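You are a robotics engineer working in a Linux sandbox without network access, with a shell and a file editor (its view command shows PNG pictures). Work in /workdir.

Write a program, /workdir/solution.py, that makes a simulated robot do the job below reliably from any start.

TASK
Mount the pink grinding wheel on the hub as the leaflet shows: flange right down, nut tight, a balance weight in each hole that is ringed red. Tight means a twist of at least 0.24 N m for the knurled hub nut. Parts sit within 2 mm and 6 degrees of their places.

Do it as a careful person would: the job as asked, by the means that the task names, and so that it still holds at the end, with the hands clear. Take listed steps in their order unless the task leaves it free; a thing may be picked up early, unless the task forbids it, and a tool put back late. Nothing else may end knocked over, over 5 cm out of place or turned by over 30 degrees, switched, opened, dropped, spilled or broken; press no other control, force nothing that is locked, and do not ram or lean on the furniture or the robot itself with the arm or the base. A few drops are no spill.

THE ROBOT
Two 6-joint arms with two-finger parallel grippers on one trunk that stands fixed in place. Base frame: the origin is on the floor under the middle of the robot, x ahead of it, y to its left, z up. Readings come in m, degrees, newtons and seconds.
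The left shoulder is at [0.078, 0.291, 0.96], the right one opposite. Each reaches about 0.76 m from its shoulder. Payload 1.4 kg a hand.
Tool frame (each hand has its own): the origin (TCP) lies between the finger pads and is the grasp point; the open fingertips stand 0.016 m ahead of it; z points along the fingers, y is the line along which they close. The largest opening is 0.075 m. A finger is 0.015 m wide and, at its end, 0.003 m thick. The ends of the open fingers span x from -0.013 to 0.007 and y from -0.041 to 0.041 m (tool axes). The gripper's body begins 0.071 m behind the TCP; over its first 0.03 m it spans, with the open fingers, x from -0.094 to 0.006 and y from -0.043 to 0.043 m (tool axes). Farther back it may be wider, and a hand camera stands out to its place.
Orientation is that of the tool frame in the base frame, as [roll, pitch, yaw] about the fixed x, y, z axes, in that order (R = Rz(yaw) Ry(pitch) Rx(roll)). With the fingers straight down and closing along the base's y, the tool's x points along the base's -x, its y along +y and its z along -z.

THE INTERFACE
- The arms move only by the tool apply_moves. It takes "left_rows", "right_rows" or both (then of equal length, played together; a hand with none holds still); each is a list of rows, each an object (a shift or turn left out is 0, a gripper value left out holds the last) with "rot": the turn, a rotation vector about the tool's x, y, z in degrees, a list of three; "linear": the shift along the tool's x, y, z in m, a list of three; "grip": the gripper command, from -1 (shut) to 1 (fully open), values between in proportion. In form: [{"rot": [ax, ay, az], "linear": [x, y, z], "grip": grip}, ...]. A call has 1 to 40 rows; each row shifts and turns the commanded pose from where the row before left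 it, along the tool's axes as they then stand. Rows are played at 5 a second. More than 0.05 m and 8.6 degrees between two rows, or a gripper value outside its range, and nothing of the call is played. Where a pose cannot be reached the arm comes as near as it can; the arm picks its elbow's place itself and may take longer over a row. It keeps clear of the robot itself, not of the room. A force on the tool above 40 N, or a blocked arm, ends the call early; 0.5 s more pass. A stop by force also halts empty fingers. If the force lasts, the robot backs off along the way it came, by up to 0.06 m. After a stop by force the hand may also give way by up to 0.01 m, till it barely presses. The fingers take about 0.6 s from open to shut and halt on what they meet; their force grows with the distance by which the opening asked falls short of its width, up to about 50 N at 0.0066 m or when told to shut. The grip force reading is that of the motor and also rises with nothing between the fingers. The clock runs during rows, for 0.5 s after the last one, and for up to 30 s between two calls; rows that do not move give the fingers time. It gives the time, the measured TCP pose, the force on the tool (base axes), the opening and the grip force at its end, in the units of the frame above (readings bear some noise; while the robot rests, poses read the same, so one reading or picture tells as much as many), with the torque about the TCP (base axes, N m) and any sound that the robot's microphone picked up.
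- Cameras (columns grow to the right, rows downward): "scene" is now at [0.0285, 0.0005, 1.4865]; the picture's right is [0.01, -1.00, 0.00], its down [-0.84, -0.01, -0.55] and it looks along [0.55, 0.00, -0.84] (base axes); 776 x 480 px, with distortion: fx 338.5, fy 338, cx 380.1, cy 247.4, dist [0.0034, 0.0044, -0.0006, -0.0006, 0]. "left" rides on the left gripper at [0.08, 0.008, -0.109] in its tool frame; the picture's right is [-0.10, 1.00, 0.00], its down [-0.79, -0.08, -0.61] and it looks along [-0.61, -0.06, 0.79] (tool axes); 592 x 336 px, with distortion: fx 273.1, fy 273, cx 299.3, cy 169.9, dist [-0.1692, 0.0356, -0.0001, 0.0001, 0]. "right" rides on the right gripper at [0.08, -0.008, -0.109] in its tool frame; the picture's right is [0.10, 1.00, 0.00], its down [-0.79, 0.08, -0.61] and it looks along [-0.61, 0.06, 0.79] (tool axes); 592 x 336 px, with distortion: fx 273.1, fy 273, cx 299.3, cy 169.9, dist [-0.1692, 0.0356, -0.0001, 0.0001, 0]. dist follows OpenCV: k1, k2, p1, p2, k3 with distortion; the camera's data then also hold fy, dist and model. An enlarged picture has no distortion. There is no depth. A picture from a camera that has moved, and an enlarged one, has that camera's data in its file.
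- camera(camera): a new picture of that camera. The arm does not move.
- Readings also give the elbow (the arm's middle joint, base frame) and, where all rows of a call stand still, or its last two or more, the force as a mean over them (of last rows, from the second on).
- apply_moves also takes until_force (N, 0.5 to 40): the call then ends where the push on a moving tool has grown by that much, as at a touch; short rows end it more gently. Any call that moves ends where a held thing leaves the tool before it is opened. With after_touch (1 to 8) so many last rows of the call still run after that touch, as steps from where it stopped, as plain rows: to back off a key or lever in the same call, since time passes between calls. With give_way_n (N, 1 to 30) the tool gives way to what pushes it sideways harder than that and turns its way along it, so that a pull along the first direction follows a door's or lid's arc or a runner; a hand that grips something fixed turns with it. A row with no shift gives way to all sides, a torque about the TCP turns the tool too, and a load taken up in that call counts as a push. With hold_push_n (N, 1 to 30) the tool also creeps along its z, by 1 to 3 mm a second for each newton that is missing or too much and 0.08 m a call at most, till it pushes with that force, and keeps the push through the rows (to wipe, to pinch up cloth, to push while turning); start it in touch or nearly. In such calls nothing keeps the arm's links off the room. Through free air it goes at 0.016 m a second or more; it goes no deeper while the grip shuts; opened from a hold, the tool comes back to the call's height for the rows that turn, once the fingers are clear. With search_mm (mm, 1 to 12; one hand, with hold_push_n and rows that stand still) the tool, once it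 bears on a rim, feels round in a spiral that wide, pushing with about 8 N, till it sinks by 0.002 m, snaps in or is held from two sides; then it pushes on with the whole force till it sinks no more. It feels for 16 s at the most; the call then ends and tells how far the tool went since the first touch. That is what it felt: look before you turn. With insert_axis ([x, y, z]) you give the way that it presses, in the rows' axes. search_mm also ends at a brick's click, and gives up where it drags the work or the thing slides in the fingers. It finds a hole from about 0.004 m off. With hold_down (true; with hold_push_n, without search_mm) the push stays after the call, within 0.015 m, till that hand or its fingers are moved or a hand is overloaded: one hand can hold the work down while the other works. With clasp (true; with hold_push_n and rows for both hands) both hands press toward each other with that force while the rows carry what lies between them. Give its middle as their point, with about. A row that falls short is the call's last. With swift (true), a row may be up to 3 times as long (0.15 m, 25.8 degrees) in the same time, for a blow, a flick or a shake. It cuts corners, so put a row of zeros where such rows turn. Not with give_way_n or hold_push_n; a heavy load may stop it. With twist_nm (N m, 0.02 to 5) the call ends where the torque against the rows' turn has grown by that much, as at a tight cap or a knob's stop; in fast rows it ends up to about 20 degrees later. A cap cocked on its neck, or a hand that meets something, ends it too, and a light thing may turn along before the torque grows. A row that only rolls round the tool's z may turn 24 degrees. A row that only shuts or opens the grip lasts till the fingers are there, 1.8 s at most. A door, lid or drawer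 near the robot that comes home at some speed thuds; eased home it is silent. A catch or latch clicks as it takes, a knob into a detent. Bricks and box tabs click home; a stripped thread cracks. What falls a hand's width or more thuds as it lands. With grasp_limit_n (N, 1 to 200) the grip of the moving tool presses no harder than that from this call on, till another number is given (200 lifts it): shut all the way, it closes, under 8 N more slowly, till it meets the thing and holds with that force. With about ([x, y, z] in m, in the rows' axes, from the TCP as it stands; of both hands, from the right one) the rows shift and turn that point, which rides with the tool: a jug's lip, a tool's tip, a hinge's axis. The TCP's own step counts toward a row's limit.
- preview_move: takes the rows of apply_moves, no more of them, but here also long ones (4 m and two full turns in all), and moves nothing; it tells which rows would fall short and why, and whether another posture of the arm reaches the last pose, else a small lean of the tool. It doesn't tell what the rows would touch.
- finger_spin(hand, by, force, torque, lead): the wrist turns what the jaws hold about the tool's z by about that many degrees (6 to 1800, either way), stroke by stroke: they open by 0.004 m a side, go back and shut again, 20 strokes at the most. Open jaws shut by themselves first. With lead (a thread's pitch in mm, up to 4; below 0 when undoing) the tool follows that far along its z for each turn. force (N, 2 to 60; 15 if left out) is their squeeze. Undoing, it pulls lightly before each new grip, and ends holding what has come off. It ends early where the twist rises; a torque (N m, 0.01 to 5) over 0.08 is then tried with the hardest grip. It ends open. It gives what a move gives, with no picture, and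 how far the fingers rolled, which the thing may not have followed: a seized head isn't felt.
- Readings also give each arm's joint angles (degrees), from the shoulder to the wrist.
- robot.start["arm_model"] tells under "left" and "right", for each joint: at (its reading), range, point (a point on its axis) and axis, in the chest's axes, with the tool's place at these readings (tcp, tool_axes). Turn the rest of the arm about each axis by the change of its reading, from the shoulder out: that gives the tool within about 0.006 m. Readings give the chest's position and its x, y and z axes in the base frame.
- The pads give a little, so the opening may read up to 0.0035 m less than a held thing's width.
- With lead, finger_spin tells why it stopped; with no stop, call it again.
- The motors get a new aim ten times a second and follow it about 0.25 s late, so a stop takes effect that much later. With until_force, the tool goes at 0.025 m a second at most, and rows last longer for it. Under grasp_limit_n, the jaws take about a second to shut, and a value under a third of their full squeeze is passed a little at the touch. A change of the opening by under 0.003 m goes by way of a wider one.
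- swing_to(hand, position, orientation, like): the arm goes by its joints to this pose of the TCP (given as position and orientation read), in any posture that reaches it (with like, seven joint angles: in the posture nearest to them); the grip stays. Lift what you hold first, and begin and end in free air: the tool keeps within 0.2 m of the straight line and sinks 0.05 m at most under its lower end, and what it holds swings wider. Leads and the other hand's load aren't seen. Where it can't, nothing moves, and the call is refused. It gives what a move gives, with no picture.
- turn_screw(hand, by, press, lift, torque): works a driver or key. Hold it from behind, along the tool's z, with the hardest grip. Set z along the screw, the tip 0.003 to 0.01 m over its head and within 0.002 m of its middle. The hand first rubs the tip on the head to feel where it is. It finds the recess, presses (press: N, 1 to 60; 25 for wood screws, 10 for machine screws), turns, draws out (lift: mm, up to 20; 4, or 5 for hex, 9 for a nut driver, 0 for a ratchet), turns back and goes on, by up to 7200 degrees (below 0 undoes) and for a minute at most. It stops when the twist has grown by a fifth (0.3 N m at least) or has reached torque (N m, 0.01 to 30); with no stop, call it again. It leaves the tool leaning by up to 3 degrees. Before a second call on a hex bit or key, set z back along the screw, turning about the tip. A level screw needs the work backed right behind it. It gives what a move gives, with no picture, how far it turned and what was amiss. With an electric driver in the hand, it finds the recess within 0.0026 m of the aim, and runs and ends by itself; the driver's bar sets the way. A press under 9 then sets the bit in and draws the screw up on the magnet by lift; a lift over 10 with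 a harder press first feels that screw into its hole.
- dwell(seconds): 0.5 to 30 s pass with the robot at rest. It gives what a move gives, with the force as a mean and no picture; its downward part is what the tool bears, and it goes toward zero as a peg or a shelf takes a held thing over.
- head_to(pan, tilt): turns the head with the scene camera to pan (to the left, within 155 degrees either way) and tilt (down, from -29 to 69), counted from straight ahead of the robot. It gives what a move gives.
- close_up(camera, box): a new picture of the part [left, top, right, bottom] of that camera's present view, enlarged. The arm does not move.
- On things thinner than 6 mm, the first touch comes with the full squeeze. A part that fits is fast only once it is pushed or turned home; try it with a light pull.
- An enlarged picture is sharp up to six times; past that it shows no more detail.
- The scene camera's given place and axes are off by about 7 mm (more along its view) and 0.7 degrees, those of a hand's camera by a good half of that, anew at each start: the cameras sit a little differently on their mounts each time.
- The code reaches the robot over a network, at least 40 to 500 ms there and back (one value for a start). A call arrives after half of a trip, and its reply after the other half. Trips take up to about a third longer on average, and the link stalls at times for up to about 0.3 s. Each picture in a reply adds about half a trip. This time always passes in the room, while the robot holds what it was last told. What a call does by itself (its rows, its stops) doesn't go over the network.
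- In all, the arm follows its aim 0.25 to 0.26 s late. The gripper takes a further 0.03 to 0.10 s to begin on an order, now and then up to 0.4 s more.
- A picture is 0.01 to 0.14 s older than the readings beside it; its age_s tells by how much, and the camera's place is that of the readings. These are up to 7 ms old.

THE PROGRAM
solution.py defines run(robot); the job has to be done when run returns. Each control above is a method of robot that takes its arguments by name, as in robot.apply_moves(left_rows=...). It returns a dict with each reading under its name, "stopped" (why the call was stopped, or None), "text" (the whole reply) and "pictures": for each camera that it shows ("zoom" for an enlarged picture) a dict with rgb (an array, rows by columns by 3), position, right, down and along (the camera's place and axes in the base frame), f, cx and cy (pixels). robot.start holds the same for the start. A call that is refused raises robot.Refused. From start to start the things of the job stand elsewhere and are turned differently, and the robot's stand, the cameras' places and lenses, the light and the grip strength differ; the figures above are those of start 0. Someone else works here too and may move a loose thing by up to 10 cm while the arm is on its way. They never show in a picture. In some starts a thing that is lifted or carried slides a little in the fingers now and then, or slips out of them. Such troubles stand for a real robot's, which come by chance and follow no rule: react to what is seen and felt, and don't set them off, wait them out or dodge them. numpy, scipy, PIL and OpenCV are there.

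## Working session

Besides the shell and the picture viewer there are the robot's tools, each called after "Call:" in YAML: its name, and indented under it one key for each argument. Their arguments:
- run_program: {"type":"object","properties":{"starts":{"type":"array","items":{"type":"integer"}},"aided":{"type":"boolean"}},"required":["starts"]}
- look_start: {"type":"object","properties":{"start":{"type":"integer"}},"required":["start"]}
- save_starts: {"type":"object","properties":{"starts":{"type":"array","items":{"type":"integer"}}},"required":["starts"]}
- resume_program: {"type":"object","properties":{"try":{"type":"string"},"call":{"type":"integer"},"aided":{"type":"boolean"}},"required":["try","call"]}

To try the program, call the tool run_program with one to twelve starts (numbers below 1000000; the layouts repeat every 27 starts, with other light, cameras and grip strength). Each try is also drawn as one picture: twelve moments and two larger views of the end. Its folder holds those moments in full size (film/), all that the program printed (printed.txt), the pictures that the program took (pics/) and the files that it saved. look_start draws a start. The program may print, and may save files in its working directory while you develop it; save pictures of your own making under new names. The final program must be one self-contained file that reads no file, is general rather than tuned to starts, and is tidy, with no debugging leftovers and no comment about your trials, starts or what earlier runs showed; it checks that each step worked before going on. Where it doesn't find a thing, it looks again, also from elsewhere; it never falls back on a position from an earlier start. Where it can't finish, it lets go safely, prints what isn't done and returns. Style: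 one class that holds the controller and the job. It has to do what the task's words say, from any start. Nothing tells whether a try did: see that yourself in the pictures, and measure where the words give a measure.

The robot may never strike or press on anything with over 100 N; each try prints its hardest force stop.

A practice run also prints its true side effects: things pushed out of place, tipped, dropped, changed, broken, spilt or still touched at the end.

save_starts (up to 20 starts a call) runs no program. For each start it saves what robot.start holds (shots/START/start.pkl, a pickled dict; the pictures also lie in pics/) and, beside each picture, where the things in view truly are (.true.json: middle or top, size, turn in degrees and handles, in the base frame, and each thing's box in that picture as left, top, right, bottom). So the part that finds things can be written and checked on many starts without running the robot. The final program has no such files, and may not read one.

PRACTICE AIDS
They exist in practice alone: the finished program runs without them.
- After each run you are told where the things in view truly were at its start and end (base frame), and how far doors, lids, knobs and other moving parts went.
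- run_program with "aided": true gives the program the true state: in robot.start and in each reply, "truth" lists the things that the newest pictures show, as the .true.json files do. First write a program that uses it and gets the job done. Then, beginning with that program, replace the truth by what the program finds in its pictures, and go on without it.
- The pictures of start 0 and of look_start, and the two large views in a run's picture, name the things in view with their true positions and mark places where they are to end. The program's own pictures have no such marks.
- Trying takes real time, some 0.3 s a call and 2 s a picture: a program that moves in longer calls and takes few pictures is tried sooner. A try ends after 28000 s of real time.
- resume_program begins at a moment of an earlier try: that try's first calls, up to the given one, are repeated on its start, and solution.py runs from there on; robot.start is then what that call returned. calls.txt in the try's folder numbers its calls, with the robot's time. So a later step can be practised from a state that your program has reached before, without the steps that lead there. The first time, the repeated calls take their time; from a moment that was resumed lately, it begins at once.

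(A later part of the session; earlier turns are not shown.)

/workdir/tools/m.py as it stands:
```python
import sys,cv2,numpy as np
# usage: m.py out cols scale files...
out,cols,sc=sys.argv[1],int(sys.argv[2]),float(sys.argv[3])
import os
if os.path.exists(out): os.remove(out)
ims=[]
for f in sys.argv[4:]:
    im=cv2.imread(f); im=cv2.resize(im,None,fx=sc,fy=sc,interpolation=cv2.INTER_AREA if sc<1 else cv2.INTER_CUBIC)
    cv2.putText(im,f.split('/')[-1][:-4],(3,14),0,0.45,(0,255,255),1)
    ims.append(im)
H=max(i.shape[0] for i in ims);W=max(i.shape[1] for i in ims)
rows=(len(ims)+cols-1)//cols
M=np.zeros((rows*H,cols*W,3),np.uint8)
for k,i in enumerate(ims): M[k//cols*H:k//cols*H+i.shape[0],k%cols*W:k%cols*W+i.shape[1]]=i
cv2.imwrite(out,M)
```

```bash
cd /workdir && cat src/g_handle.py src/i_job.py
```

```text
    # ------------------------------------------------------------ handling

    def home_in(self, arm, name, span):
        """Ties the arm to a loose part by a look with its camera."""
        body, pose = self.shapes[name], self.poses[name]
        others = self.bodies(self.poses, name)
        if name == 'wheel' and tilt(pose) > 80:
            others.append((CRADLE, shift(*pose[:3, 3])))
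        view = self.zoom_on(arm, body, pose, span)
        seen, matched, _ = locate([view], body, [pose], span, belief(span * 1000, 1.5), others)
        correction = shift(*(pose - seen)[:3, 3])
        view['pose'], seen = correction @ view['pose'], correction @ seen
        if name == 'flange' and boss_shows(view, seen, others):
            seen = face_mark(view, body, seen, 3)
        if matched < MATCHED or np.degrees(norm(gap(pose, seen)[3:])) > 12:
            raise RuntimeError(f'the {name} is not where it was')
        arm.offset = correction @ arm.offset

    def pick(self, arm, name, manner, grasp, span):
        """Grips a part that lies within span of where it was seen."""
        self.grip(arm, 0.075)
        wanted = self.poses[name] @ grasp
        goal, short = [self.tool(arm, self.nearest_joints(arm, wanted @ shift(z=z)))
                       for z in (0, -0.035)]
        lookout = shift(z=0.02) @ short
        edge_on = manner == 'wheel'    # from the grasp itself its face does not show
        if edge_on:
            lookout = shift(z=0.03) @ lookout @ shift(y=0.09 * np.sign(goal[2, 1] - goal[0, 1] / 2))
        look = None if edge_on else lambda: self.home_in(arm, name, 0.008)
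        self.travel(arm, self.nearest_joints(arm, lookout))
        self.home_in(arm, name, span)
        self.grip(arm, OPENINGS[manner])
        self.straight(arm, short)
        self.settle(arm, short, 2.5, 5, look=look)
        arm.engaged = True
        self.straight(arm, goal @ shift(z=-0.001))
        self.settle(arm, goal, 1.5 if edge_on else 0.8, look=look)
        self.grip(arm, 0)
        if abs(self.opening(arm) + 0.001 - WIDTHS[manner]) > 0.003:
            raise RuntimeError(f'the fingers missed the {name}')
        arm.held, arm.manner, arm.hold = name, manner, inv(grasp)
        arm.origin = arm.offset, arm.hold, self.tool(arm) @ arm.hold

    def lift(self, arm, height):
        """Raises the held part to that height; a flange also comes out from under the wheel."""
        goal = self.tool(arm) @ arm.hold
        away = (goal - self.poses['hub'])[:2, 3]
        if arm.held == 'flange' and goal[2, 3] < self.bench + 0.05 and norm(away) < 0.115:
            goal[:2, 3] += away * (0.115 / norm(away) - 1)
        goal[2, 3] = height
        for _ in range(3):
            if (self.tool(arm) @ arm.hold)[2, 3] < height - 0.008:
                self.straight(arm, goal @ inv(arm.hold))

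    def take_bearings(self, arm, span):
        """Ties the arm to the hub by a look at it and at what is on it."""
        body, hub, stack = self.shapes['hub'], self.poses['hub'], ['hub', *self.mounted[:2]]
        if 'flange' in stack:    # its holes show the turn
            hub = self.poses['flange'] @ shift(z=-SEATS['flange'])
        # The turn about the hub doesn't always show; this keeps it from drifting.
        arm.offset = hub @ turn('z', -heading(arm.offset) / 5) @ inv(hub) @ arm.offset
        for name in stack[1:]:
            body = stacked(body, self.shapes[name], SEATS[name] * 1000)
        others = [(self.shapes[name], self.tool(arm) @ arm.hold if name == arm.held else pose)
                  for name, pose in self.poses.items() if name not in stack]
        for span in (span, 3 * span):
            views = [self.zoom_on(arm, self.shapes[stack[-1]], self.poses[stack[-1]], span)]
            guesses = hub @ turn('z', [0, -8, 8] if 'flange' in stack and span > 0.01 else [0])
            prior = belief(span * 1000, 1)
            seen, matched, _ = locate(views, body, guesses, span, prior, others)
            top = seen @ shift(z=SEATS['flange'])
            if 'flange' in stack:    # the wheel has play, so the last word goes to the flange
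                top, _, _ = refine(views, self.shapes['flange'], top, top, prior,
                                   [*others, (body, seen)], [3] * 3)
            if matched > MATCHED:
                arm.offset = hub @ shift(z=SEATS['flange']) @ inv(top) @ arm.offset
                return
        raise RuntimeError(f'the {arm.name} camera does not find the hub')

    def check_hold(self, arm, span):
        """Finds how the part now lies in the fingers."""
        body, tool = self.shapes[arm.held], self.tool(arm)
        guess = tool @ arm.hold
        others = self.bodies(['hub', *self.mounted])
        # The hand's camera sees a wheel edge on, and behind a ring it can't see the hub.
        cameras = dict(wheel=[None, arm], ring=[None]).get(arm.manner, [arm])
        for span, swivels, least in ((span, [0], MATCHED), (0.02, range(-30, 31, 15), GLIMPSED)):
            views = [self.zoom_on(camera, body, guess, span) for camera in cameras]
            prior = belief((span * 1000, 1.5, span * 1000), (3, 8, 3), tool)
            pose, matched, _ = locate(views, body, tool @ turn('y', swivels) @ arm.hold, span,
                                      prior, others)
            if matched > least:
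                arm.hold = inv(tool) @ pose
                return
        raise RuntimeError(f'the {arm.held} does not show in the fingers')

    def sight(self, arm):
        """Takes a fresh look at the held part, and at the hub unless the part hides it."""
        if arm.manner != 'ring':
            with suppress(RuntimeError):
                self.take_bearings(arm, 0.005)
        self.check_hold(arm, 0.005)

    def sunk(self, arm, rim):
        """Millimetres by which the held part is past a rim; at most zero if it is beside it."""
        away = (self.tool(arm) @ arm.hold - rim)[:3, 3] * 1000
        beside = norm(away[:2]) > 2 + 6 * RIMS[kind(arm.held)][0][2]
        return min(-away[2], 0) if beside else -away[2]

    def on_hub(self, arm):
        top = shift(z=RIMS[kind(arm.held)][0][0] / 1000)
        return self.sunk(arm, top @ self.seat(arm.held)) > PAST

    def enter(self, arm, rim, across):
        """Lines the held part up over a rim that it meets in that pose, and lets it past."""
        for _ in range(5):
            above = shift(*(0, 0, -0.001) - self.dip_step(arm, 0.0045)[1]) @ rim
            self.settle(arm, above, across, 2.5, 1.5, lambda: self.sight(arm))
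            for depth in (0.012, 0.021, 0.03):    # the shoulder may stick
                self.dip(arm, depth)
                self.sight(arm)
                if self.sunk(arm, rim) > -0.6:
                    break
            for depth, push, mouth in ((0, 2.5, -9), (0.004, 4, 0.7)):
                if mouth < self.sunk(arm, rim) < PAST:
                    self.work_in(arm, shift(z=-depth) @ self.tool(arm) @ arm.hold, push)
                    self.sight(arm)
            if self.sunk(arm, rim) > PAST:
                return self.ease(arm)
            self.straight(arm, shift(z=0.012) @ self.tool(arm))
        raise RuntimeError(f'the {arm.held} does not go on')

    @staticmethod
    def unload(arm):
        """Forgets the hand's load; gives its name."""
        name, arm.held, arm.hold = arm.held, None, np.eye(4)
        arm.bias, arm.doubt = np.zeros(6), np.tile(np.eye(2) * 0.1, (6, 1, 1))
        return name

    def release(self, arm):
        self.poses[arm.held] = self.tool(arm) @ arm.hold
        self.ease(arm)
        self.unload(arm)
        self.ease(arm)
        self.grip(arm, RELEASES[arm.manner])
        self.back_out(arm)

    def back_out(self, arm):
        self.straight(arm, self.tool(arm) @ shift(z=-0.035))
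        arm.engaged = False

    def place(self, arm, end):
        """Carries the held part to the hub and lets it down as far as it goes."""
        seat, (aim, enough, _) = self.seat(arm.held), DEPTHS[kind(arm.held)]
        end = shift(*(seat - end)[:3, 3]) @ end
        rims = [(shift(*self.poses['hub'][:2, 0] * aside / 1000, height / 1000) @ end, across)
                for height, aside, across in RIMS[kind(arm.held)]]
        over = shift(z=0.025) @ rims[0][0] @ inv(arm.hold)
        arm.offset = arm.stand
        self.travel(arm, self.nearest_joints(arm, shift(z=0.03) @ over))
        self.straight(arm, over)
        self.take_bearings(arm, 0.015)
        self.check_hold(arm, 0.015)
        for rim, across in rims:
            self.enter(arm, rim, across)
        self.sight(arm)
        for _ in range(3):
            if (self.tool(arm) @ arm.hold - seat)[2, 3] > enough / 1000:
                self.work_in(arm, shift(z=aim / 1000) @ end)
                self.sight(arm)
        if not self.on_hub(arm):
            raise RuntimeError(f'the {arm.held} has come off again')
        self.release(arm)

    def hang_up(self, arm, end):
        """Lets a wheel that is held as a ring down over the stud, and leaves it to slide on."""
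        aside = 0.07 * (end @ inv(arm.hold) - end)[:2, 3]    # room for the finger in its bore
        rim = shift(*aside, RIMS['wheel'][0][0] / 1000 - 0.037) @ end
        arm.offset = arm.stand
        self.travel(arm, self.nearest_joints(arm, shift(z=0.04) @ rim @ inv(arm.hold)))
        self.enter(arm, rim, 1.2)
        self.work_in(arm, shift(*aside) @ end)
        self.release(arm)

    def press_home(self, name):
        """Presses on a part that has jammed askew, with a fingertip on either side of the shaft."""
        pose, (options, lean_costs) = self.poses[name], grasps('nut')
        tools = shift(*pose[:3, 3] + (0, 0, 0.018)) @ options
        uphill = np.abs(tools[..., :2, 1] @ pose[:2, 2]) / (norm(pose[:2, 2]) + 0.01)
        costs = self.awkwardness(name, tools, 0.056) + lean_costs - 5 * uphill
        side, i, j = np.unravel_index(costs.argmin(), costs.shape)
        self.press(self.arms[side], name, 0.056, tools[i, j], tools[i, j])

    def press(self, arm, name, opening, start, *tools):
        """Lines the tool up at start, then bears down on a part through the further poses."""
        self.grip(arm, 0.056)
        self.travel(arm, self.nearest_joints(arm, shift(z=0.06) @ start))
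        self.home_in(arm, name, 0.02)
        self.grip(arm, opening)
        self.settle(arm, self.tool(arm, self.nearest_joints(arm, shift(z=0.05) @ start)), 3, 5)
        self.settle(arm, start, 2, 3, look=lambda: self.home_in(arm, name, 0.008))
        for tool in tools:
            self.work_in(arm, tool, 5)
        self.straight(arm, shift(z=0.06) @ self.tool(arm))

    def set_down(self, arm, pose):
        """Puts the held part down on the bench or in its cradle, feeling for it."""
        self.travel(arm, self.nearest_joints(arm, shift(z=0.06) @ pose @ inv(arm.hold)))
        for aside in (0, 0.002, -0.002, 0.004, -0.004) if arm.held == 'wheel' else ():
            self.settle(arm, shift(z=0.04) @ pose @ shift(z=aside), 0.7, 3, 0.7)
            self.dip(arm, 0.03)
            if (self.tool(arm) @ arm.hold - pose)[2, 3] < 0.026:    # it has found the slot
                break
        self.straight(arm, shift(z=0.015) @ pose @ inv(arm.hold))
        for depth in (0, 0.007, 0.014, 0.021):
            self.work_in(arm, shift(z=-depth) @ pose)
            height = (self.tool(arm) @ arm.hold - pose)[2, 3]
            if height > 0.005 - depth:
                break
        if height > 0.02:
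            raise RuntimeError(f'something is under the {arm.held}')
        self.release(arm)

    def deliver(self, arm, end):
        """Lifts the held part and takes it to the hub, or to a stopover on the bench."""
        self.lift(arm, self.poses[arm.held][2, 3] + 0.055)
        if arm.manner == 'ring':
            self.hang_up(arm, end)
        elif norm((end - self.seat(arm.held))[:2, 3]) < 0.01:
            self.place(arm, end)
        else:
            self.set_down(arm, end)

    def turn_over(self, span):
        """Pinches the capsized flange at its rim and lays it down right side up."""
        cost, arm, grasp, hold, end = self.plan_turning()
        if cost > UNSAFE:
            raise RuntimeError('there is no safe way to turn the flange over')
        self.pick(arm, 'flange', 'disc', grasp, span)
        arm.hold = hold    # the pinch tips it into line with the fingers
        self.deliver(arm, end)

    # ------------------------------------------------------------ the job

    def advance(self, name, tries):
        """Does the next thing that a part needs."""
        for arm in self.arms:
            if not arm.sightings:
                self.calibrate(arm)
        if name not in self.poses:
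            self.search(name)
        if name == 'nut' and self.threaded:
            return self.screw()
        span = min(0.015 + 0.005 * tries, 0.04)
        if name == 'flange' and capsized(self.poses[name]):
            return self.turn_over(span)
        away = (self.poses[name] - self.seat(name))[:3, 3] * 1000
        if name in ('wheel', 'flange') and norm(away) < RIMS[name][-1][0] - 2:
            self.jams[name] += 1
            if self.jams[name] % 3:    # every third time it is taken off and put on anew
                return self.press_home(name)
        if name == 'first weight':
            self.pair_weights()
        on_bench = self.poses[name][2, 3] < self.bench + 0.06
        manners = ['wheel', 'ring'] if name == 'wheel' and on_bench else [kind(name)]
        cost, manner, arm, grasp, end = min(self.plan(name, manner) for manner in manners)
        if name == 'flange' and on_bench and cost > STRAINED:
            effort, hand, tools = self.plan_slide()
            if effort < min(cost, UNSAFE):
                return self.press(hand, name, 0, *tools)
        if cost > UNSAFE:
            raise RuntimeError(f'there is no safe way to grip the {name}')
        self.pick(arm, name, manner, grasp, span)
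        try:
            self.deliver(arm, end)
        except RuntimeError:
            if not arm.held or self.on_hub(arm):
                raise
            self.deliver(arm, end)    # a second go is safer than putting it back

    def let_go(self, arm):
        """Frees a hand after a failed step; its load stays on the hub or goes back where it was."""
        if arm.held and self.on_hub(arm):
            self.release(arm)
        elif arm.held:
            arm.offset, arm.hold, pose = arm.origin
            self.set_down(arm, pose)
        elif arm.engaged:
            arm.engaged = False    # if it can't back out, it leaves upwards
            self.grip(arm, max(self.opening(arm), min(self.opening(arm) + 0.015, 0.044)))
            self.back_out(arm)

    def give_up(self):
        for arm in self.arms:
            with suppress(*self.troubles):
                self.let_go(arm)
                self.park(arm)
            if arm.held:
                print(f'The {arm.name} hand finds no safe place for the {arm.held} and keeps it.')
        print(f'Not done: mounting the {", the ".join(PARTS[len(self.mounted):])}.')

    def work(self):
        """Looks how far the job has got and does the next step, till all parts are on."""
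        tries = dict.fromkeys(PARTS, 0)
        while len(self.mounted) < len(PARTS):
            name = PARTS[len(self.mounted)]
            if tries[name] > MOST_TRIES:
                return self.give_up()
            tries[name] += 1
            try:
                for arm in self.arms:
                    self.let_go(arm)
                self.survey()
                for name in PARTS[len(self.mounted):][:1]:
                    if tries[name] <= MOST_TRIES:
                        self.advance(name, tries[name])
            except self.troubles as problem:
                print(f'While mounting the {name}: {problem}.')
        print('Done: wheel, flange, nut and both weights are mounted.')


def run(robot):
    WheelMounter(robot).work()
```

```bash
cd /workdir && cat src/a_geom.py src/b_vision.py; cat tools/dev.py; cat /tmp/e.py; ls runs | tail -30
```

```text
"""Mounts the grinding wheel, flange, nut and balance weights on the hub.

Parts are located by fitting their outlines to enlarged pictures. The scene camera
gives the common frame; each look with a hand camera tells how far that arm truly is
from its readings. Lengths are in metres, except in the shape tables (millimetres).
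"""
from contextlib import suppress
from types import SimpleNamespace

import cv2
import numpy as np
from numpy.linalg import inv, norm
from scipy.optimize import least_squares
from scipy.spatial import ConvexHull
from scipy.spatial.transform import Rotation


# ---------------------------------------------------------------- frames

def shift(x=0.0, y=0.0, z=0.0):
    pose = np.eye(4)
    pose[:3, 3] = x, y, z
    return pose


def turn(axis, degrees):
    """Turn about 'x', 'y' or 'z'; an array of angles gives an array of poses."""
    angle = np.radians(degrees)
    i, j = {'x': (1, 2), 'y': (2, 0), 'z': (0, 1)}[axis]
    pose = np.tile(np.eye(4), np.shape(angle) + (1, 1))
    pose[..., i, i] = pose[..., j, j] = np.cos(angle)
    pose[..., j, i], pose[..., i, j] = np.sin(angle), -np.sin(angle)
    return pose


def carry(pose, points):
    """Points given in a frame, as seen from that frame's parent."""
    if pose.ndim > 2:
        return points @ np.swapaxes(pose[..., :3, :3], -1, -2) + pose[..., None, :3, 3]
    return np.asarray(points) @ pose[:3, :3].T + pose[:3, 3]


def gap(start, end):
    """Shift and rotation vector (parent axes) that take one pose to another."""
    rotation = Rotation.from_matrix(end[:3, :3] @ start[:3, :3].T)
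    return np.r_[end[:3, 3] - start[:3, 3], rotation.as_rotvec()]


def moved(pose, step):
    """The pose after a shift and a turn about its own origin, as given by gap."""
    result = shift(*(pose[:3, 3] + step[:3]))
    result[:3, :3] = Rotation.from_rotvec(step[3:]).as_matrix() @ pose[:3, :3]
    return result


def tilt(pose):
    return np.degrees(np.arccos(np.clip(pose[2, 2], -1, 1)))


def capsized(pose):
    return tilt(pose) > 135


def heading(pose):
    return np.degrees(np.arctan2(pose[1, 0] - pose[0, 1], pose[0, 0] + pose[1, 1]))


def upright(pose):
    return shift(*pose[:3, 3]) @ turn('z', heading(pose))


def belief(millimetres, degrees, axes=np.eye(4)):
    """Information matrix of a pose known to these spreads along the given axes."""
    spread = np.r_[np.ones(3) * millimetres / 1000, np.radians(np.ones(3) * degrees)]
    basis = np.kron(np.eye(2), axes[:3, :3])
    return basis @ np.diag(spread ** -2.0) @ basis.T


# ---------------------------------------------------------------- shapes
# solids: (bore radius, [(radius, z), ...]) bodies of revolution
# rings:  (radius, z, x, y) circular edges
# sides:  (radius, z from, z to) cylinder walls, seen as two straight edges
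# lines:  straight edges through the listed corners
# mark:   (x, z, degrees between the places where it may be) the red mark that shows the flat

def shape(solids=(), rings=(), sides=(), lines=(), mark=None):
    return dict(solids=list(solids), rings=[(*ring, 0, 0)[:4] for ring in rings],
                sides=list(sides), lines=list(lines), mark=mark)


def stacked(lower, upper, height):
    return shape(
        lower['solids'] + [(bore, [(r, z + height) for r, z in profile])
                           for bore, profile in upper['solids']],
        lower['rings'] + [(r, z + height, x, y) for r, z, x, y in upper['rings']],
        lower['sides'] + [(r, a + height, b + height) for r, a, b in upper['sides']])


FLANGE_HOLES = [(30.5 * np.cos(a), 30.5 * np.sin(a)) for a in np.radians(range(0, 360, 45))]
SHAPES = dict(
    hub=shape(
        [(0, [(52, 0), (52, 10.5), (50.5, 12), (18, 12.01), (18, 53.99), (38, 54), (38, 62),
              (15.7, 62.01), (15.7, 75.2), (13.7, 77), (9.5, 77.01), (9.5, 99), (8, 99.01),
              (8, 116.3), (7, 117.3)])],
        [(52, 0), (52, 10.5), (18, 12.1), (38, 53.9), (38, 62), (15.7, 62.1), (15.7, 75.2),
         (7, 117.3), (4, 12.4, 40, 0)],
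        [(52, 0, 10), (18, 12, 54), (38, 54, 62), (15.7, 62, 75), (8, 100, 116)],
        mark=(42, 12.4, 2)),
    wheel=shape(
        [(17, [(62.5, -8), (62.5, 8)])],
        [(r, side * z) for r, z in ((62.5, 8.01), (40.1, 8.05), (17.1, 8.05)) for side in (-1, 1)],
        [(62.5, -8, 8)]),
    flange=shape(
        [(10.3, [(38, 0.6), (38, 9.4), (37.4, 10), (16.5, 10.01), (16.5, 21.4), (15.9, 22)])],
        [(11.5, -0.05), (38, 0.6), (38, 9.45), (16.5, 10.4), (15.9, 22.05)]
        + [(3.4, 10.1, x, y) for x, y in FLANGE_HOLES],
        [(38, 0.6, 9.4), (16.5, 10.4, 21.4)],
        mark=(13, 22, 45)),
    nut=shape(
        [(8.4, [(11.6, 0), (11.6, 4.99), (14.9, 5), (15.7, 5.7), (15.7, 15.1), (14.9, 16)])],
        [(8.56, -0.05), (11.7, 0.5), (15.8, 5.7), (15.8, 15.1), (15, 16.05), (8.56, 16.05)],
        [(15.9, 5.7, 15.1)]),
    weight=shape(
        [(0, [(2.45, 0), (2.45, 6.99), (5.5, 7), (6, 7.65), (6, 21.9), (5, 22.9)])],
        [(2.5, 0.55), (6, 7.65), (6, 21.9), (5, 22.93)],
        [(2.5, 0.5, 7), (6, 7.6, 22)]),
)
FINGER_SLANT = [(-9.4, 14), (-17.8, 5), (-24.5, -5), (-34, -20), (-44.3, -35)]    # x, z
FINGER_BACK = [(3.2, 14), (5.1, 4), (6.6, -6), (13.7, -25), (24.2, -50)]    # thickness, z
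FINGER_END = 16.5


def finger_shape(opening):
    lines, half = [], opening * 500
    for side in (-1, 1):
        lines += [[(x, side * half, z) for x, z in FINGER_SLANT],
                  [(4, side * (half + t), z) for t, z in FINGER_BACK],
                  [(4, side * (half + t), FINGER_END) for t in (0.3, 1.1, 2)]]
    return shape(lines=lines)


# ---------------------------------------------------------------- pictures
# A view is a picture's dict with 'pose' (right, down, along, position) added.

RED, BLUE, YELLOW = (1, -2, 1), (-1, 0, 1), (-1, 3, -2)    # see tint
STEEL, WOOD = (-1, 0, 2), (-1, 3.5, -2)


def as_view(picture, frame=np.eye(4)):
    pose = np.eye(4)
    pose[:3] = np.transpose([picture[key] for key in ('right', 'down', 'along', 'position')])
    return dict(picture, pose=inv(frame) @ pose)


def project(view, points):
    local = (points - view['pose'][:3, 3]) @ view['pose'][:3, :3]
    flat = local[..., :2] / np.maximum(local[..., 2:], 0.01)
    k1, k2 = view.get('dist', (0, 0))[:2]
    r2 = (flat ** 2).sum(-1, keepdims=True)
    return flat * (1 + k1 * r2 + k2 * r2 ** 2) * view['f'] + (view['cx'], view['cy'])


def on_level(view, pixels, height):
    """Where the rays through pixels of an undistorted view meet a level plane."""
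    flat = (np.asarray(pixels, float) - (view['cx'], view['cy'])) / view['f']
    rays = np.concatenate([flat, np.ones_like(flat[..., :1])], -1) @ view['pose'][:3, :3].T
    return view['pose'][:3, 3] + rays * (height - view['pose'][2, 3]) / rays[..., 2:]


def sample(image, pixels):
    grid = pixels.reshape(len(pixels), -1, 2).astype(np.float32)
    values = cv2.remap(image, grid[..., 0], grid[..., 1], cv2.INTER_LINEAR,
                       borderMode=cv2.BORDER_REPLICATE)
    return values.reshape(pixels.shape[:-1] + image.shape[2:])


def visible(view, points, bodies):
    """Which points neither the fingers nor any (shape, pose) of bodies hide."""
    rays = view['pose'][:3, 3] - points
    rays /= norm(rays, axis=1, keepdims=True)
    probes = points[:, None] + rays[:, None] * np.geomspace(0.0005, 0.13, 44)[:, None]
    hidden = np.zeros(len(points), bool)
    for body, pose in bodies:
        local = carry(inv(pose), probes) * 1000
        radius = np.hypot(local[..., 0], local[..., 1])
        for bore, profile in body['solids']:
            outer, heights = np.transpose(profile)
            inside = radius < np.interp(local[..., 2], heights, outer, 0, 0) - 0.03
            hidden |= (inside & (radius >= bore)).any(1)
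    if 'fingers' in view:
        hidden |= sample(view['fingers'], project(view, points)) > 0
    return ~hidden


def outline(view, body, pose, others=()):
    """Points on a shape's visible edges, their pixels and the edges' normals there."""
    eye = carry(inv(pose), view['pose'][:3, 3]) * 1000
    density = view['f'] / norm(eye) / 5
    points, tangents, lines = [], [], list(body['lines'])
    for r, z, x, y in body['rings']:
        a = np.linspace(0, 2 * np.pi, int(np.clip(2 * np.pi * r * density, 10, 140)), False)
        points.append(np.c_[x + r * np.cos(a), y + r * np.sin(a), z + 0 * a])
        tangents.append(np.c_[-np.sin(a), np.cos(a), 0 * a])
    for r, low, high in body['sides']:
        for side in (-1, 1):
            a = np.arctan2(eye[1], eye[0]) + side * np.arccos(r / max(r, norm(eye[:2])))
            lines.append([(r * np.cos(a), r * np.sin(a), z) for z in (low, high)])
    for corners in map(np.array, lines):
        for a, b in zip(corners, corners[1:]):
            count = int(np.clip(norm(b - a) * density, 2, 30))
            points.append(np.linspace(a, b, count + 2)[1:-1])
            tangents.append(np.tile((b - a) / norm(b - a), (count, 1)))
    points = carry(pose, np.vstack(points) / 1000)
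    shown = visible(view, points, [(body, pose), *others])
    points, tangents = points[shown], np.vstack(tangents)[shown] @ pose[:3, :3].T
    pixels = project(view, points)
    normals = (project(view, points + 1e-5 * tangents) - pixels)[:, ::-1] * (1, -1)
    return points, pixels, normals / (norm(normals, axis=1, keepdims=True) + 1e-12)


def toned(rgb):
    return cv2.GaussianBlur(16 * np.sqrt(rgb.astype(np.float32) + 8), (0, 0), 0.7)


def edge_offsets(view, pixels, normals, reach):
    """Distance along each normal to the likeliest edge, and that edge's weight."""
    if 'toned' not in view:
        view['toned'] = toned(view['rgb'])
    steps = np.arange(-reach - 1, reach + 1.1, 0.5)
    across = pixels[:, None] + normals[:, None] * steps[:, None]
    along = (normals[:, ::-1] * (1, -1))[:, None]
    colour = sum(sample(view['toned'], across + along * d) for d in (-2, 0, 2)) / 3
    slope = norm(colour[:, 2:] - colour[:, :-2], axis=2)
    before, here, after, steps = slope[:, :-2], slope[:, 1:-1], slope[:, 2:], steps[2:-2]
    peaks = (here > before) & (here >= after) & (here > 2.5)
    best = (peaks * np.sqrt(here) * np.exp(-(steps / reach) ** 2)).argmax(1)
    at = np.arange(len(pixels)), best
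    fine = 0.25 * (before - after)[at] / np.minimum((before + after - 2 * here)[at], -1e-6)
    return np.where(peaks[at], steps[best] + fine, 0), peaks[at] * np.minimum(here[at] / 10, 1)


def edge_equations(view, body, pose, others, reach):
    points, pixels, normals = outline(view, body, pose, others)
    height, width = view['rgb'].shape[:2]
    inside = ((pixels > 2) & (pixels < (width - 3, height - 3))).all(1)
    points, pixels, normals = points[inside], pixels[inside], normals[inside]
    if not len(points):
        return np.zeros((0, 6)), np.zeros(0), np.zeros(0)
    pull = np.stack([((project(view, points + step) - pixels) * normals).sum(1) * 1e6
                     for step in np.eye(3) * 1e-6], 1)
    return (np.c_[pull, np.cross(points - pose[:3, 3], pull)],
            *edge_offsets(view, pixels, normals, reach))


def refine(views, body, pose, expected, prior, others=(), reaches=(9, 7, 5, 4, 3, 2.5, 2.5)):
    """Fits a shape to the edges near it: pose, share of matched edge, information."""
    for reach in reaches:
        parts = [edge_equations(view, body, pose, others, reach) for view in views]
        rows, offsets, weights = map(np.concatenate, zip(*parts))
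        step = np.zeros(6)
        for spread in reach * np.array([0.5, 0.5, 0.25, 0.25, 0.25]):
            trust = weights / (1 + ((offsets - rows @ step) / spread) ** 2) ** 2 / spread
            information = rows.T @ (rows * trust[:, None])
            step = np.linalg.solve(information + prior,
                                   rows.T @ (trust * offsets) + prior @ gap(pose, expected))
        pose = moved(pose, step)
    matched = np.sqrt(weights) @ (np.abs(offsets - rows @ step) < 0.9)
    return pose, matched / (len(weights) + 10), information


def edge_maps(view):
    """At half size, how clearly an edge faces each of twelve directions."""
    if 'edges' not in view:
        image = toned(cv2.resize(view['rgb'], None, fx=0.5, fy=0.5, interpolation=cv2.INTER_AREA))
        dx, dy = cv2.Sobel(image, -1, 1, 0) / 8, cv2.Sobel(image, -1, 0, 1) / 8
        power = (dx ** 2 + dy ** 2).sum(2) + 1e-6
        shares = [((dx * np.cos(a) + dy * np.sin(a)) ** 2).sum(2) / power
                  for a in np.arange(12, dtype=np.float32) * np.float32(np.pi / 12)]
        view['edges'] = [cv2.GaussianBlur(share ** 4 * power / (power + 12), (0, 0), 1)
                         for share in shares]
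    return view['edges']


def slide(view, body, pose, span, others=()):
    """Best matches of a shape shifted across and along the view by up to span."""
    eye, axes = view['pose'][:3, 3], view['pose'][:3, :3]
    depth = (pose[:3, 3] - eye) @ axes[:, 2]
    half = int(np.clip(span * view['f'] / depth / 2, 2, 110))
    maps = [np.pad(edges, half, constant_values=0.15) for edges in edge_maps(view)]
    size, found = np.array(view['edges'][0].shape[::-1]), []
    count = min(int(span / depth / 0.03), 4)
    for scale in 1 + 0.03 * np.arange(-count, count + 1):
        scaled = shift(*(pose[:3, 3] - eye) * (scale - 1)) @ pose
        points, pixels, normals = outline(view, body, scaled, others)
        cells = np.round(pixels / 2 - 0.25).astype(int)
        inside = ((cells >= 0) & (cells < size)).all(1)
        if inside.sum() < 8:
            continue
        bins = np.round(np.arctan2(normals[:, 1], normals[:, 0]) / np.pi * 12).astype(int) % 12
        score = sum(maps[k][v:v + 2 * half + 1, u:u + 2 * half + 1]
                    for (u, v), k in zip(cells[inside], bins[inside])) / inside.sum()
        v, u = np.unravel_index(score.argmax(), score.shape)
        metres = 2 * (points[inside].mean(0) - eye) @ axes[:, 2] / view['f']
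        found.append((score.max(), shift(*axes[:, :2] @ (u - half, v - half) * metres) @ scaled))
    return found


def locate(views, body, guesses, span, prior, others=()):
    """Searches around each guess, then refines the best matches; as refine."""
    found = [(score, pose, guess) for guess in guesses
             for score, pose in slide(views[0], body, guess, span, others)]
    found = sorted(found, key=lambda match: -match[0])[:3] or [(0, guesses[0], guesses[0])]
    return max((refine(views, body, pose, guess, prior, others) for _, pose, guess in found),
               key=lambda fit: fit[1])


def tint(view, mix, blur=1.0):
    """A mix of the logarithms of red, green and blue, counted from the picture's median."""
    smooth = cv2.GaussianBlur(view['rgb'].astype(np.float32), (0, 0), blur)
    values = np.log(smooth + 10) @ np.float32(mix)
    return values - np.median(values)


def patch(view, pixels):
    """Mask of the convex patch around pixels."""
    mask = np.zeros(view['rgb'].shape[:2], np.uint8)
    cv2.fillConvexPoly(mask, cv2.convexHull(np.int32(pixels)), 1)
    return cv2.dilate(mask, np.ones((7, 7), np.uint8)) > 0


def spots(values, size, count):
    """Pixels of the strongest blobs of about that radius."""
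    blob, around = [cv2.GaussianBlur(values, (0, 0), size * share) for share in (0.5, 1.5)]
    score = blob - around
    for _ in range(count):
        _, strength, _, pixel = cv2.minMaxLoc(score)
        if strength > 0.04:
            yield pixel
        cv2.circle(score, pixel, int(2 * size), 0, -1)


def regions(mask, least):
    """Outlines of a mask's regions that are wider than least (holes filled), largest first."""
    def outlines(image):
        return cv2.findContours(image, cv2.RETR_EXTERNAL, cv2.CHAIN_APPROX_NONE)[0]

    filled = cv2.fillPoly(np.uint8(mask), outlines(np.uint8(mask)), 1)
    wide = cv2.morphologyEx(filled, cv2.MORPH_OPEN, np.ones((least, least)))
    return [line[:, 0] for line in sorted(outlines(wide), key=cv2.contourArea, reverse=True)]


def redness(view, pose, points):
    """Mean redness over each group of points, given in millimetres in a part's frame."""
    return sample(tint(view, RED), project(view, carry(pose, np.array(points) / 1000))).mean(-1)


def face_mark(view, body, pose, degrees=None):
    """The pose turned about its axis so that the shape's red mark lies on the one seen."""
    x, z, pitch = body['mark']
    spins = turn('z', np.arange(0, 360, degrees or pitch))
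    marks = carry(spins, [(x + d, 0, z) for d in (-1, 0, 1)])
    return pose @ spins[redness(view, pose, marks).argmax()]


def boss_shows(view, pose, others):
    """Whether the top of the flange's boss, which bears its mark, is in plain view."""
    ray = (view['pose'] - pose)[:3, 3]
    edge = carry(pose @ turn('z', np.arange(0, 360, 30)), [(0.017, 0, 0.022)])[:, 0]
    return ray @ pose[:3, 2] > 0.5 * norm(ray) and visible(view, edge, others).all()

# ======== dev hooks
import pickle,time,traceback,os
np.set_printoptions(precision=2,suppress=True,linewidth=200)
_LOG=[None];_N=[0];_M=[None];_FITS=[]
def log(*a):
    if _LOG[0] is None: _LOG[0]=open('log.txt','w')
    print(f'[{_N[0]} t{_M[0].state["t"] if _M[0] else 0}]',*a,file=_LOG[0],flush=True)
def mm(step): return np.r_[step[:3]*1000,np.degrees(step[3:])].round(1)
class _Count:
    def __init__(s,r): s.r=r;s.start=r.start;s.Refused=r.Refused
    def __getattr__(s,n):
        def f(**k):
            _N[0]+=1
            r=getattr(s.r,n)(**k)
            extra=[l for l in r.get('text','').split('\n') if l and not l.startswith(('t:','stops so','left_','right_','chest','head pan','left joints','right joints'))]
            if extra and n not in('close_up','camera'): log('TEXT',n,extra)
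            if r.get('truth'): s.truth=r['truth']
            return r
        return f
_init=WheelMounter.__init__
def _i(self,robot):
    _LOG[0]=None;_N[0]=0;_init(self,_Count(robot));_M[0]=self
WheelMounter.__init__=_i
_locate=locate
def locate(views,body,guesses,span,prior,others=()):
    r=_locate(views,body,guesses,span,prior,others)
    nm=([k for k,v in _M[0].shapes.items() if v is body]+['x'])[0].split()[-1]
    log('  fit',nm,'q %.2f'%r[1],'d',mm(gap(guesses[0],r[0])),'at',(r[0][:3,3]*1000).round(1),'tilt %.1f'%tilt(r[0]))
    ims=[]
    for v in views:
        im=v['rgb'][...,::-1].copy()
        for P,c in((guesses[0],(255,0,255)),(r[0],(0,255,0))):
            for u,w in outline(v,body,P,others)[1][::(3 if c[0] else 1)]:
                if 0<=u<im.shape[1]-1 and 0<=w<im.shape[0]-1: im[int(w):int(w)+2,int(u):int(u)+2]=c
        ims.append(cv2.resize(im,(592,336)) if len(views)>1 else im)
    cv2.imwrite('fit%04d_%s.jpg'%(_N[0],nm),np.hstack(ims))
    if KEEP: pickle.dump(([{k:x for k,x in v.items() if k not in('toned','edges')} for v in views],body,guesses,span,prior,others),open('fit%04d_%s.pkl'%(_N[0],nm),'wb'))
    return r
KEEP=False
def _wrap(name,after=None,before=None):
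    f=getattr(WheelMounter,name,None)
    if f is None: return
    def g(self,*a,**k):
        b=before(self,*a,**k) if before else None
        r=f(self,*a,**k)
        if after: after(self,r,b,*a,**k)
        return r
    setattr(WheelMounter,name,g)
_wrap('tap',lambda s,r,b,arm,step:log('    tap',step,'got',s.joints(arm)-b),lambda s,arm,step:s.joints(arm))
_wrap('follow',lambda s,r,b,arm,path,*a,**k:log('    follow',arm.name[0],len(np.atleast_2d(path)),s.joints(arm).round(0),'err',s.joints(arm)-np.atleast_2d(path)[-1],'bias',arm.bias.round(1),'lag',arm.friction.round(1)))
_wrap('settle',lambda s,r,b,arm,goal,*a,**k:log('  settle',_N[0]-b,'calls, left',mm(gap(s.tool(arm)@arm.hold,goal))),lambda *a,**k:_N[0])
def _sight(s,r,b,arm):
    r=s.tool(arm)@arm.hold;S=s.seat(arm.held);log('  SIGHT from seat',mm(gap(S,r))[:3],'axis',np.degrees(r[:2,2]*np.sign(r[2,2])-S[:2,2]).round(1),'yaw %.1f'%heading(inv(S)@r))
_wrap('sight',_sight)
_wrap('dip',lambda s,r,b,arm,d:log('    dip',d,'got',s.joints(arm)-b,'lead',arm.command-s.joints(arm)-s.sag(arm,s.joints(arm))),lambda s,arm,d:s.joints(arm))
_wrap('work_in',lambda s,r,b,arm,*d:log('    work_in',d[1:],'got',s.joints(arm)-b,'lead',arm.command-s.joints(arm)-s.sag(arm,s.joints(arm))),lambda s,arm,*d:s.joints(arm))
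_wrap('twist_to',lambda s,r,b,arm,p,*k:log('  TWIST',len(p),r if r is None else round(r,2),'Mz',s.state[arm.name+'_moment'][2],'nut h %.1f'%((s.poses['nut']-s.seat('nut'))[2,3]*1000)))
_wrap('seated',lambda s,r,b,n:log('SEATED',n,r))
_wrap('grip',lambda s,r,b,arm,*a,**k:log('  grip',a,s.opening(arm),s.state[arm.name+'_grasp_force']))
_wrap('reconcile',lambda s,r,b,arm,*a:log('  reconcile',arm.zero,arm.offset[:3,3]*1000,'res',[mm(gap(s.tool(arm,q)@x,p)) for q,x,p in arm.sightings]))
for _n in('survey','calibrate','pick','place','screw','set_down','release'):
    _wrap(_n,None,lambda s,*a,_n=_n,**k:log(_n.upper(),[getattr(x,'name',x) for x in a if not isinstance(x,np.ndarray)]))
def checkpoint(m,tag):
    pickle.dump({k:v for k,v in m.__dict__.items() if k not in('robot','state','troubles')},open(f'cp_{tag}.pkl','wb'));log('CHECKPOINT',tag)
def restore(robot,path,n=0):
    m=WheelMounter.__new__(WheelMounter);m.__dict__=pickle.load(open(path,'rb'));m.robot=_Count(robot);m.troubles=RuntimeError,robot.Refused;m.state=robot.start;_M[0]=m;_N[0]=n
    m.__dict__.setdefault('pan',0);m.__dict__.setdefault('jams',dict(wheel=0,flange=0))
    for a in m.arms: a.__dict__.setdefault('manner',None)
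    for a in m.arms: a.__dict__.setdefault('friction',np.array([0.45, 1.3, 0.9, 1.4, 1.2, 1.05]))
    return m
def truth(m,cam='scene',names=('wheel','flange','nut','weight')):
    r=m.robot.camera(camera=cam);t=r.get('truth') or []
    t=t['things'] if isinstance(t,dict) else t
    for x in t:
        if x['name'].split()[-1] in names: log('TRUTH',x['name'],x['centre'],'yaw',x['yaw'],'tilt',x['tilt'])
def _cp(m,tag):
    d={k:v for k,v in m.__dict__.items() if k not in('robot','state','troubles')};d['state']={k:v for k,v in m.state.items() if k!='pictures'}
    pickle.dump(d,open(f'cp{_N[0]:04d}_{tag}.pkl','wb'))
_wrap('advance',None,lambda s,name,*a:_cp(s,name.split()[0]))
import re
_play=WheelMounter.play;_take=WheelMounter.take_command;_LAST=[None]
def _p(self,arm,commands,**o):
    _LAST[0]=np.vstack([arm.command,commands]);return _play(self,arm,commands,**o)
def _t(self,arm):
    import sys
    if sys._getframe(1).f_code.co_name=='park': return _take(self,arm)
    txt=self.state['text'];r=re.search(r'in row (\d+)',txt)
    if 'torque grew' not in txt:
        k=int(r.group(1)) if r else len(_LAST[0])-1
        log('  STOPPED at',self.joints(arm).round(1),'F',self.state[arm.name+'_wrist_force'],'rows',len(_LAST[0])-1,_LAST[0][max(k-2,0):k+1,1:4].round(1).tolist())
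    _take(self,arm)
    if 'torque grew' not in txt: log('  RESYNC at',self.joints(arm).round(1),'cmd',arm.command.round(1),'F',self.state[arm.name+'_wrist_force'])
WheelMounter.play=_p;WheelMounter.take_command=_t
def resume(robot):
    """Restores whichever saved checkpoint matches the present readings."""
    import glob
    def d(f):
        s=pickle.load(open(f,'rb')).get('state')
        return 1e9 if not s else abs(s['t']-robot.start['t'])/100+sum(norm(np.subtract(s[k],robot.start[k])) for k in('left_joint angles','right_joint angles'))
    f=min(glob.glob('/workdir/data/cp/s*_[0-9]*.pkl'),key=d)
    m=restore(robot,f,int(f.split('_')[-1][:-4]));log('RESUMED',f,d(f));return m
import json
_PL=[None]
_play2=WheelMounter.play
def _p2(self,arm,commands,**o):
    import sys
    before=self.joints(arm);c0=arm.command.copy();who=sys._getframe(1).f_code.co_name
    load=self.sag(arm,before)-arm.bias;held=arm.held;bias=arm.bias.copy();lag=arm.friction.copy()
    r=_play2(self,arm,commands,**o)
    if _PL[0] is None or _PL[0][1] is not self: _PL[0]=(open('plays.jsonl','w'),self)
    R=lambda x:np.round(x,3).tolist()
    print(json.dumps(dict(n=_N[0],who=who,arm=arm.name,before=R(before),c0=R(c0),cmds=R(np.atleast_2d(commands)),after=R(self.joints(arm)),held=held,load=R(self.sag(arm,self.joints(arm))-arm.bias),bias=R(bias),lag=R(lag),stopped=bool(r),eng=arm.engaged,F=self.state[arm.name+'_wrist_force'],M=self.state[arm.name+'_moment'])),file=_PL[0][0],flush=True)
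    return r
WheelMounter.play=_p2
def fresh(robot):
    """A new controller in the middle of an earlier try."""
    s=dict(pickle.load(open('/workdir/shots/0/start.pkl','rb')));s.update(robot.start)
    s['pictures']={c:robot.camera(camera=c)['pictures'][c] for c in('left','right','scene')}
    class W:
        start=s;Refused=robot.Refused
        def __getattr__(_,n): return getattr(robot,n)
    m=WheelMounter(W())
    for a in m.arms: _take(m,a)
    return m
def until(m,count,n=6,first=True):
    for i in range(n):
        try:
            if i or not first:
                for a in m.arms: m.let_go(a)
                m.survey()
            if len(m.mounted)>=count: break
            m.advance(PARTS[len(m.mounted)],1)
        except RuntimeError as p: log('PROBLEM',p)
    print(m.mounted)

def _insp(s,r,b,name):
    pose,down=r;q=_Q[0][1];p=_Q[0][0];S=s.seat(name);_,aside,height=(p-S)[:3,3]*1000
    log('INSPECT',name,'q %.2f aside %.1f height %.1f tilt %.1f yaw %.1f'%(q,aside,height,tilt(p),heading(inv(S)@p)))
_Q=[None];_refine=refine
def refine(*a,**k):
    _Q[0]=_refine(*a,**k);return _Q[0]
_wrap('inspect',_insp)
_PLANS=[]
_wrap('plan',lambda s,r,b,*a:_PLANS.append(r))
_wrap('plan_turning',lambda s,r,b:_PLANS.append((r[0],'disc',r[1],r[2],r[4]@inv(r[3])@inv(r[2]))))
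def _plan(s,arm,name,manner,grasp,span):
    cost,_,_,_,end=[p for p in _PLANS if p[3] is grasp][-1];_PLANS.clear()
    log('PLAN',name,'%.1f'%cost,arm.name,'lean %.0f'%(180-tilt(grasp)),s.joints_for(arm,s.poses[name]@grasp).round(),s.joints_for(arm,end@grasp).round(),end[:3,3]*1000)
_wrap('pick',None,_plan)
import builtins
def print(*a,**k):
    if 'file' not in k and _M[0]: log('PROBLEM' if str(a[0]).startswith('While') else 'SAID',' '.join(map(str,a)).split(': ')[-1])
    builtins.print(*a,**k)
def fresh_on(robot):
    """A new controller when the wheel is on already."""
    m=fresh(robot);H=m.shapes['hub'];m.shapes['hub']=dict(stacked(H,SHAPES['wheel'],70),mark=H['mark'])
    assert m.find('hub',m.overview(0));m.bench=m.poses['hub'][2,3]
    for a in m.arms: m.calibrate(a)
    m.shapes['hub']=H
    return m
def plan_capsize(m,rng,T=113,near=0.2):
    options,_=grasps('flange');leans=np.arange(-50,101,5.)
    taking=m.awkwardness('flange',m.poses['flange']@options,.05);best=None
    for _ in range(60):
        a,r=rng.uniform(0,6.28),rng.uniform(.1,near);P=m.poses['hub'][:3,3]+(r*np.cos(a),r*np.sin(a),0)
        if m.space('flange',P[None])[0]<.052 or P[0]<.36 or P[1]<-.2: continue
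        ways=[]
        for j in np.flatnonzero(abs(leans)>=35):
            E=shift(*P+(0,0,.065))@turn('z',np.arange(0,360,10))@turn('y',T*np.sign(leans[j]))
            g=m.awkwardness('flange',E@options[0,j],.05)
            for k in(0,1):
                i=taking[k,:,j].argmin();ways.append((taking[k,i,j]+g[k].min(),k,options[i,j],E[g[k].argmin()]@options[0,j]@inv(options[i,j])))
        w=min(ways,key=lambda w:w[0])
        if best is None or w[0]<best[0]: best=w
        if w[0]<25: break
    return best
def capsize(m,seed,**k):
    m.survey()
    for a in m.arms: m.calibrate(a)
    for _ in range(3):
        cost,side,grasp,end=plan_capsize(m,np.random.default_rng(seed),**k);arm=m.arms[side]
        _PLANS.append((cost,'flange',arm,grasp,end))
        try:
            m.pick(arm,"flange","flange",grasp,.02);m.lift(arm,m.bench+.07);m.travel(arm,m.nearest_joints(arm,shift(z=.06)@end@grasp));m.straight(arm,end@grasp);m.release(arm);m.park(arm);break
        except RuntimeError as p:
            log('HARNESS',p);m.let_go(arm);m.survey()
            if 'flange' not in m.poses or capsized(m.poses['flange']): break
    _cp(m,'capsized')
def run(robot):
    m=WheelMounter(robot);capsize(m,int(abs(robot.start['left_position'][0])*1e4)%1000);until(m,2,7,first=False)
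073_start154
073_start155
073_start156
073_start157
073_start158
073_start159
073_start160
073_start161
074_start160
075_start160
076_start11
076_start12
076_start16
076_start19
076_start23
076_start4
076_start7
076_start9
077_start12
077_start13
077_start16
077_start18
077_start20
077_start22
077_start24
077_start26
077_start3
077_start5
077_start7
077_start9
```

```bash
cd /workdir && cat tools/ed.py; cat tools/lib.py; ls runs/077_start12 runs/077_start26 runs/077_start3 | head -150; cat runs/077_start12/printed.txt | tail -30
```

```text
def sub(f,a,b,n=1):
    f='/workdir/src/'+f if '/' not in f else f
    s=open(f).read();assert s.count(a)>=1,(f,a);open(f,'w').write(s.replace(a,b) if n==0 else s.replace(a,b,n))
def between(f,a,b,new):
    f='/workdir/src/'+f if '/' not in f else f
    s=open(f).read();i=s.index(a);j=s.index(b,i) if b else len(s);open(f,'w').write(s[:i]+new+s[j:])
import glob,pickle,sys
exec(''.join(open(f).read() for f in sorted(glob.glob('/workdir/src/*.py'))))
np.set_printoptions(precision=2,suppress=True,linewidth=170)
def mkview(p,frame=np.eye(4)):
    v=dict(p);T=np.eye(4);T[:3]=np.c_[p['right'],p['down'],p['along'],p['position']];v['pose']=frame@T;return v
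def overlay(view,items,sc=2):
    im=cv2.resize(view['rgb'][...,::-1],None,fx=sc,fy=sc,interpolation=cv2.INTER_CUBIC)
    for body,pose,others,col in items:
        for u,v in outline(view,body,pose,others)[1]:
            if abs(u)<1e4 and abs(v)<1e4: cv2.circle(im,(int((u+.5)*sc),int((v+.5)*sc)),1,col,-1)
    return im
def load(path):
    m=WheelMounter.__new__(WheelMounter);m.__dict__=pickle.load(open(path,'rb'));return m
runs/077_start12:
calls.txt
cp0056_capsized.pkl
cp0076_wheel.pkl
cp0154_flange.pkl
cp0219_flange.pkl
cp0283_flange.pkl
cp0347_flange.pkl
cp0411_flange.pkl
cp0476_flange.pkl
film
film.png
fit0008_hub.jpg
fit0009_hub.jpg
fit0010_wheel.jpg
fit0011_wheel.jpg
fit0012_flange.jpg
fit0013_nut.jpg
fit0014_weight.jpg
fit0015_weight.jpg
fit0018_x.jpg
fit0019_hub.jpg
fit0020_hub.jpg
fit0022_hub.jpg
fit0023_hub.jpg
fit0028_x.jpg
fit0029_hub.jpg
fit0030_hub.jpg
fit0032_hub.jpg
fit0033_hub.jpg
fit0038_flange.jpg
fit0041_flange.jpg
fit0043_flange.jpg
fit0045_flange.jpg
fit0062_wheel.jpg
fit0063_wheel.jpg
fit0064_flange.jpg
fit0065_flange.jpg
fit0066_flange.jpg
fit0067_flange.jpg
fit0068_flange.jpg
fit0069_flange.jpg
fit0070_flange.jpg
fit0071_flange.jpg
fit0072_flange.jpg
fit0073_flange.jpg
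fit0074_nut.jpg
fit0075_weight.jpg
fit0076_weight.jpg
fit0079_wheel.jpg
fit0089_hub.jpg
fit0091_wheel.jpg
fit0092_hub.jpg
fit0094_wheel.jpg
fit0096_hub.jpg
fit0098_wheel.jpg
fit0100_hub.jpg
fit0102_wheel.jpg
fit0104_hub.jpg
fit0106_wheel.jpg
fit0108_hub.jpg
fit0110_wheel.jpg
fit0112_hub.jpg
fit0114_wheel.jpg
fit0116_hub.jpg
fit0118_wheel.jpg
fit0120_hub.jpg
fit0122_wheel.jpg
fit0124_hub.jpg
fit0126_wheel.jpg
fit0128_hub.jpg
fit0130_wheel.jpg
fit0141_wheel.jpg
fit0142_flange.jpg
fit0143_flange.jpg
fit0144_flange.jpg
fit0145_flange.jpg
fit0146_flange.jpg
fit0147_flange.jpg
fit0148_flange.jpg
fit0149_flange.jpg
fit0150_flange.jpg
fit0151_flange.jpg
fit0152_nut.jpg
fit0153_weight.jpg
fit0154_weight.jpg
fit0156_flange.jpg
fit0157_flange.jpg
fit0158_flange.jpg
fit0159_flange.jpg
fit0160_flange.jpg
fit0161_flange.jpg
fit0162_flange.jpg
fit0163_flange.jpg
fit0164_flange.jpg
fit0165_flange.jpg
fit0168_x.jpg
fit0170_flange.jpg
fit0171_flange.jpg
fit0172_flange.jpg
fit0173_flange.jpg
fit0174_flange.jpg
fit0175_flange.jpg
fit0176_flange.jpg
fit0177_flange.jpg
fit0181_flange.jpg
fit0182_flange.jpg
fit0183_flange.jpg
fit0184_flange.jpg
fit0185_flange.jpg
fit0186_flange.jpg
fit0187_flange.jpg
fit0188_flange.jpg
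fit0189_flange.jpg
fit0192_x.jpg
fit0194_flange.jpg
fit0195_flange.jpg
fit0196_flange.jpg
fit0197_flange.jpg
fit0198_flange.jpg
fit0206_flange.jpg
fit0207_flange.jpg
fit0208_flange.jpg
fit0209_flange.jpg
fit0210_flange.jpg
fit0211_flange.jpg
fit0212_flange.jpg
fit0213_flange.jpg
fit0214_flange.jpg
fit0215_flange.jpg
fit0216_flange.jpg
fit0217_nut.jpg
fit0218_weight.jpg
fit0219_weight.jpg
fit0221_flange.jpg
fit0222_flange.jpg
fit0223_flange.jpg
fit0224_flange.jpg
fit0225_flange.jpg
fit0226_flange.jpg
fit0227_flange.jpg
fit0228_flange.jpg
fit0229_flange.jpg
fit0230_flange.jpg
fit0233_x.jpg
fit0235_flange.jpg
fit0236_flange.jpg
fit0237_flange.jpg
fit0238_flange.jpg
fit0239_flange.jpg
['wheel']
```

```bash
cd /workdir && for s in 12 26 3; do ls runs/077_start$s/*.pkl; done; python tools/m.py /tmp/m.png 3 0.8 runs/077_start12/fit0142_flange.jpg runs/077_start12/fit0143_flange.jpg runs/077_start12/fit0147_flange.jpg $(ls runs/077_start12/film/* | tail -1) $(ls runs/077_start26/film/* | tail -1) $(ls runs/077_start3/film/* | tail -1); ls runs/077_start12/film
```

```text
runs/077_start12/cp0056_capsized.pkl
runs/077_start12/cp0076_wheel.pkl
runs/077_start12/cp0154_flange.pkl
runs/077_start12/cp0219_flange.pkl
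runs/077_start12/cp0283_flange.pkl
runs/077_start12/cp0347_flange.pkl
runs/077_start12/cp0411_flange.pkl
runs/077_start12/cp0476_flange.pkl
runs/077_start26/cp0057_capsized.pkl
runs/077_start26/cp0077_wheel.pkl
runs/077_start26/cp0160_flange.pkl
runs/077_start26/cp0206_flange.pkl
runs/077_start26/cp0247_flange.pkl
runs/077_start26/cp0292_flange.pkl
runs/077_start26/cp0332_flange.pkl
runs/077_start26/cp0373_flange.pkl
runs/077_start3/cp0056_capsized.pkl
runs/077_start3/cp0076_wheel.pkl
runs/077_start3/cp0208_wheel.pkl
runs/077_start3/cp0238_wheel.pkl
runs/077_start3/cp0321_wheel.pkl
runs/077_start3/cp0349_flange.pkl
runs/077_start3/cp0394_flange.pkl
runs/077_start3/cp0429_flange.pkl
00_0s.png
01_21s.png
02_59s.png
03_93s.png
04_117s.png
05_149s.png
06_191s.png
07_224s.png
08_271s.png
09_345s.png
10_417s.png
11_494s.png
```

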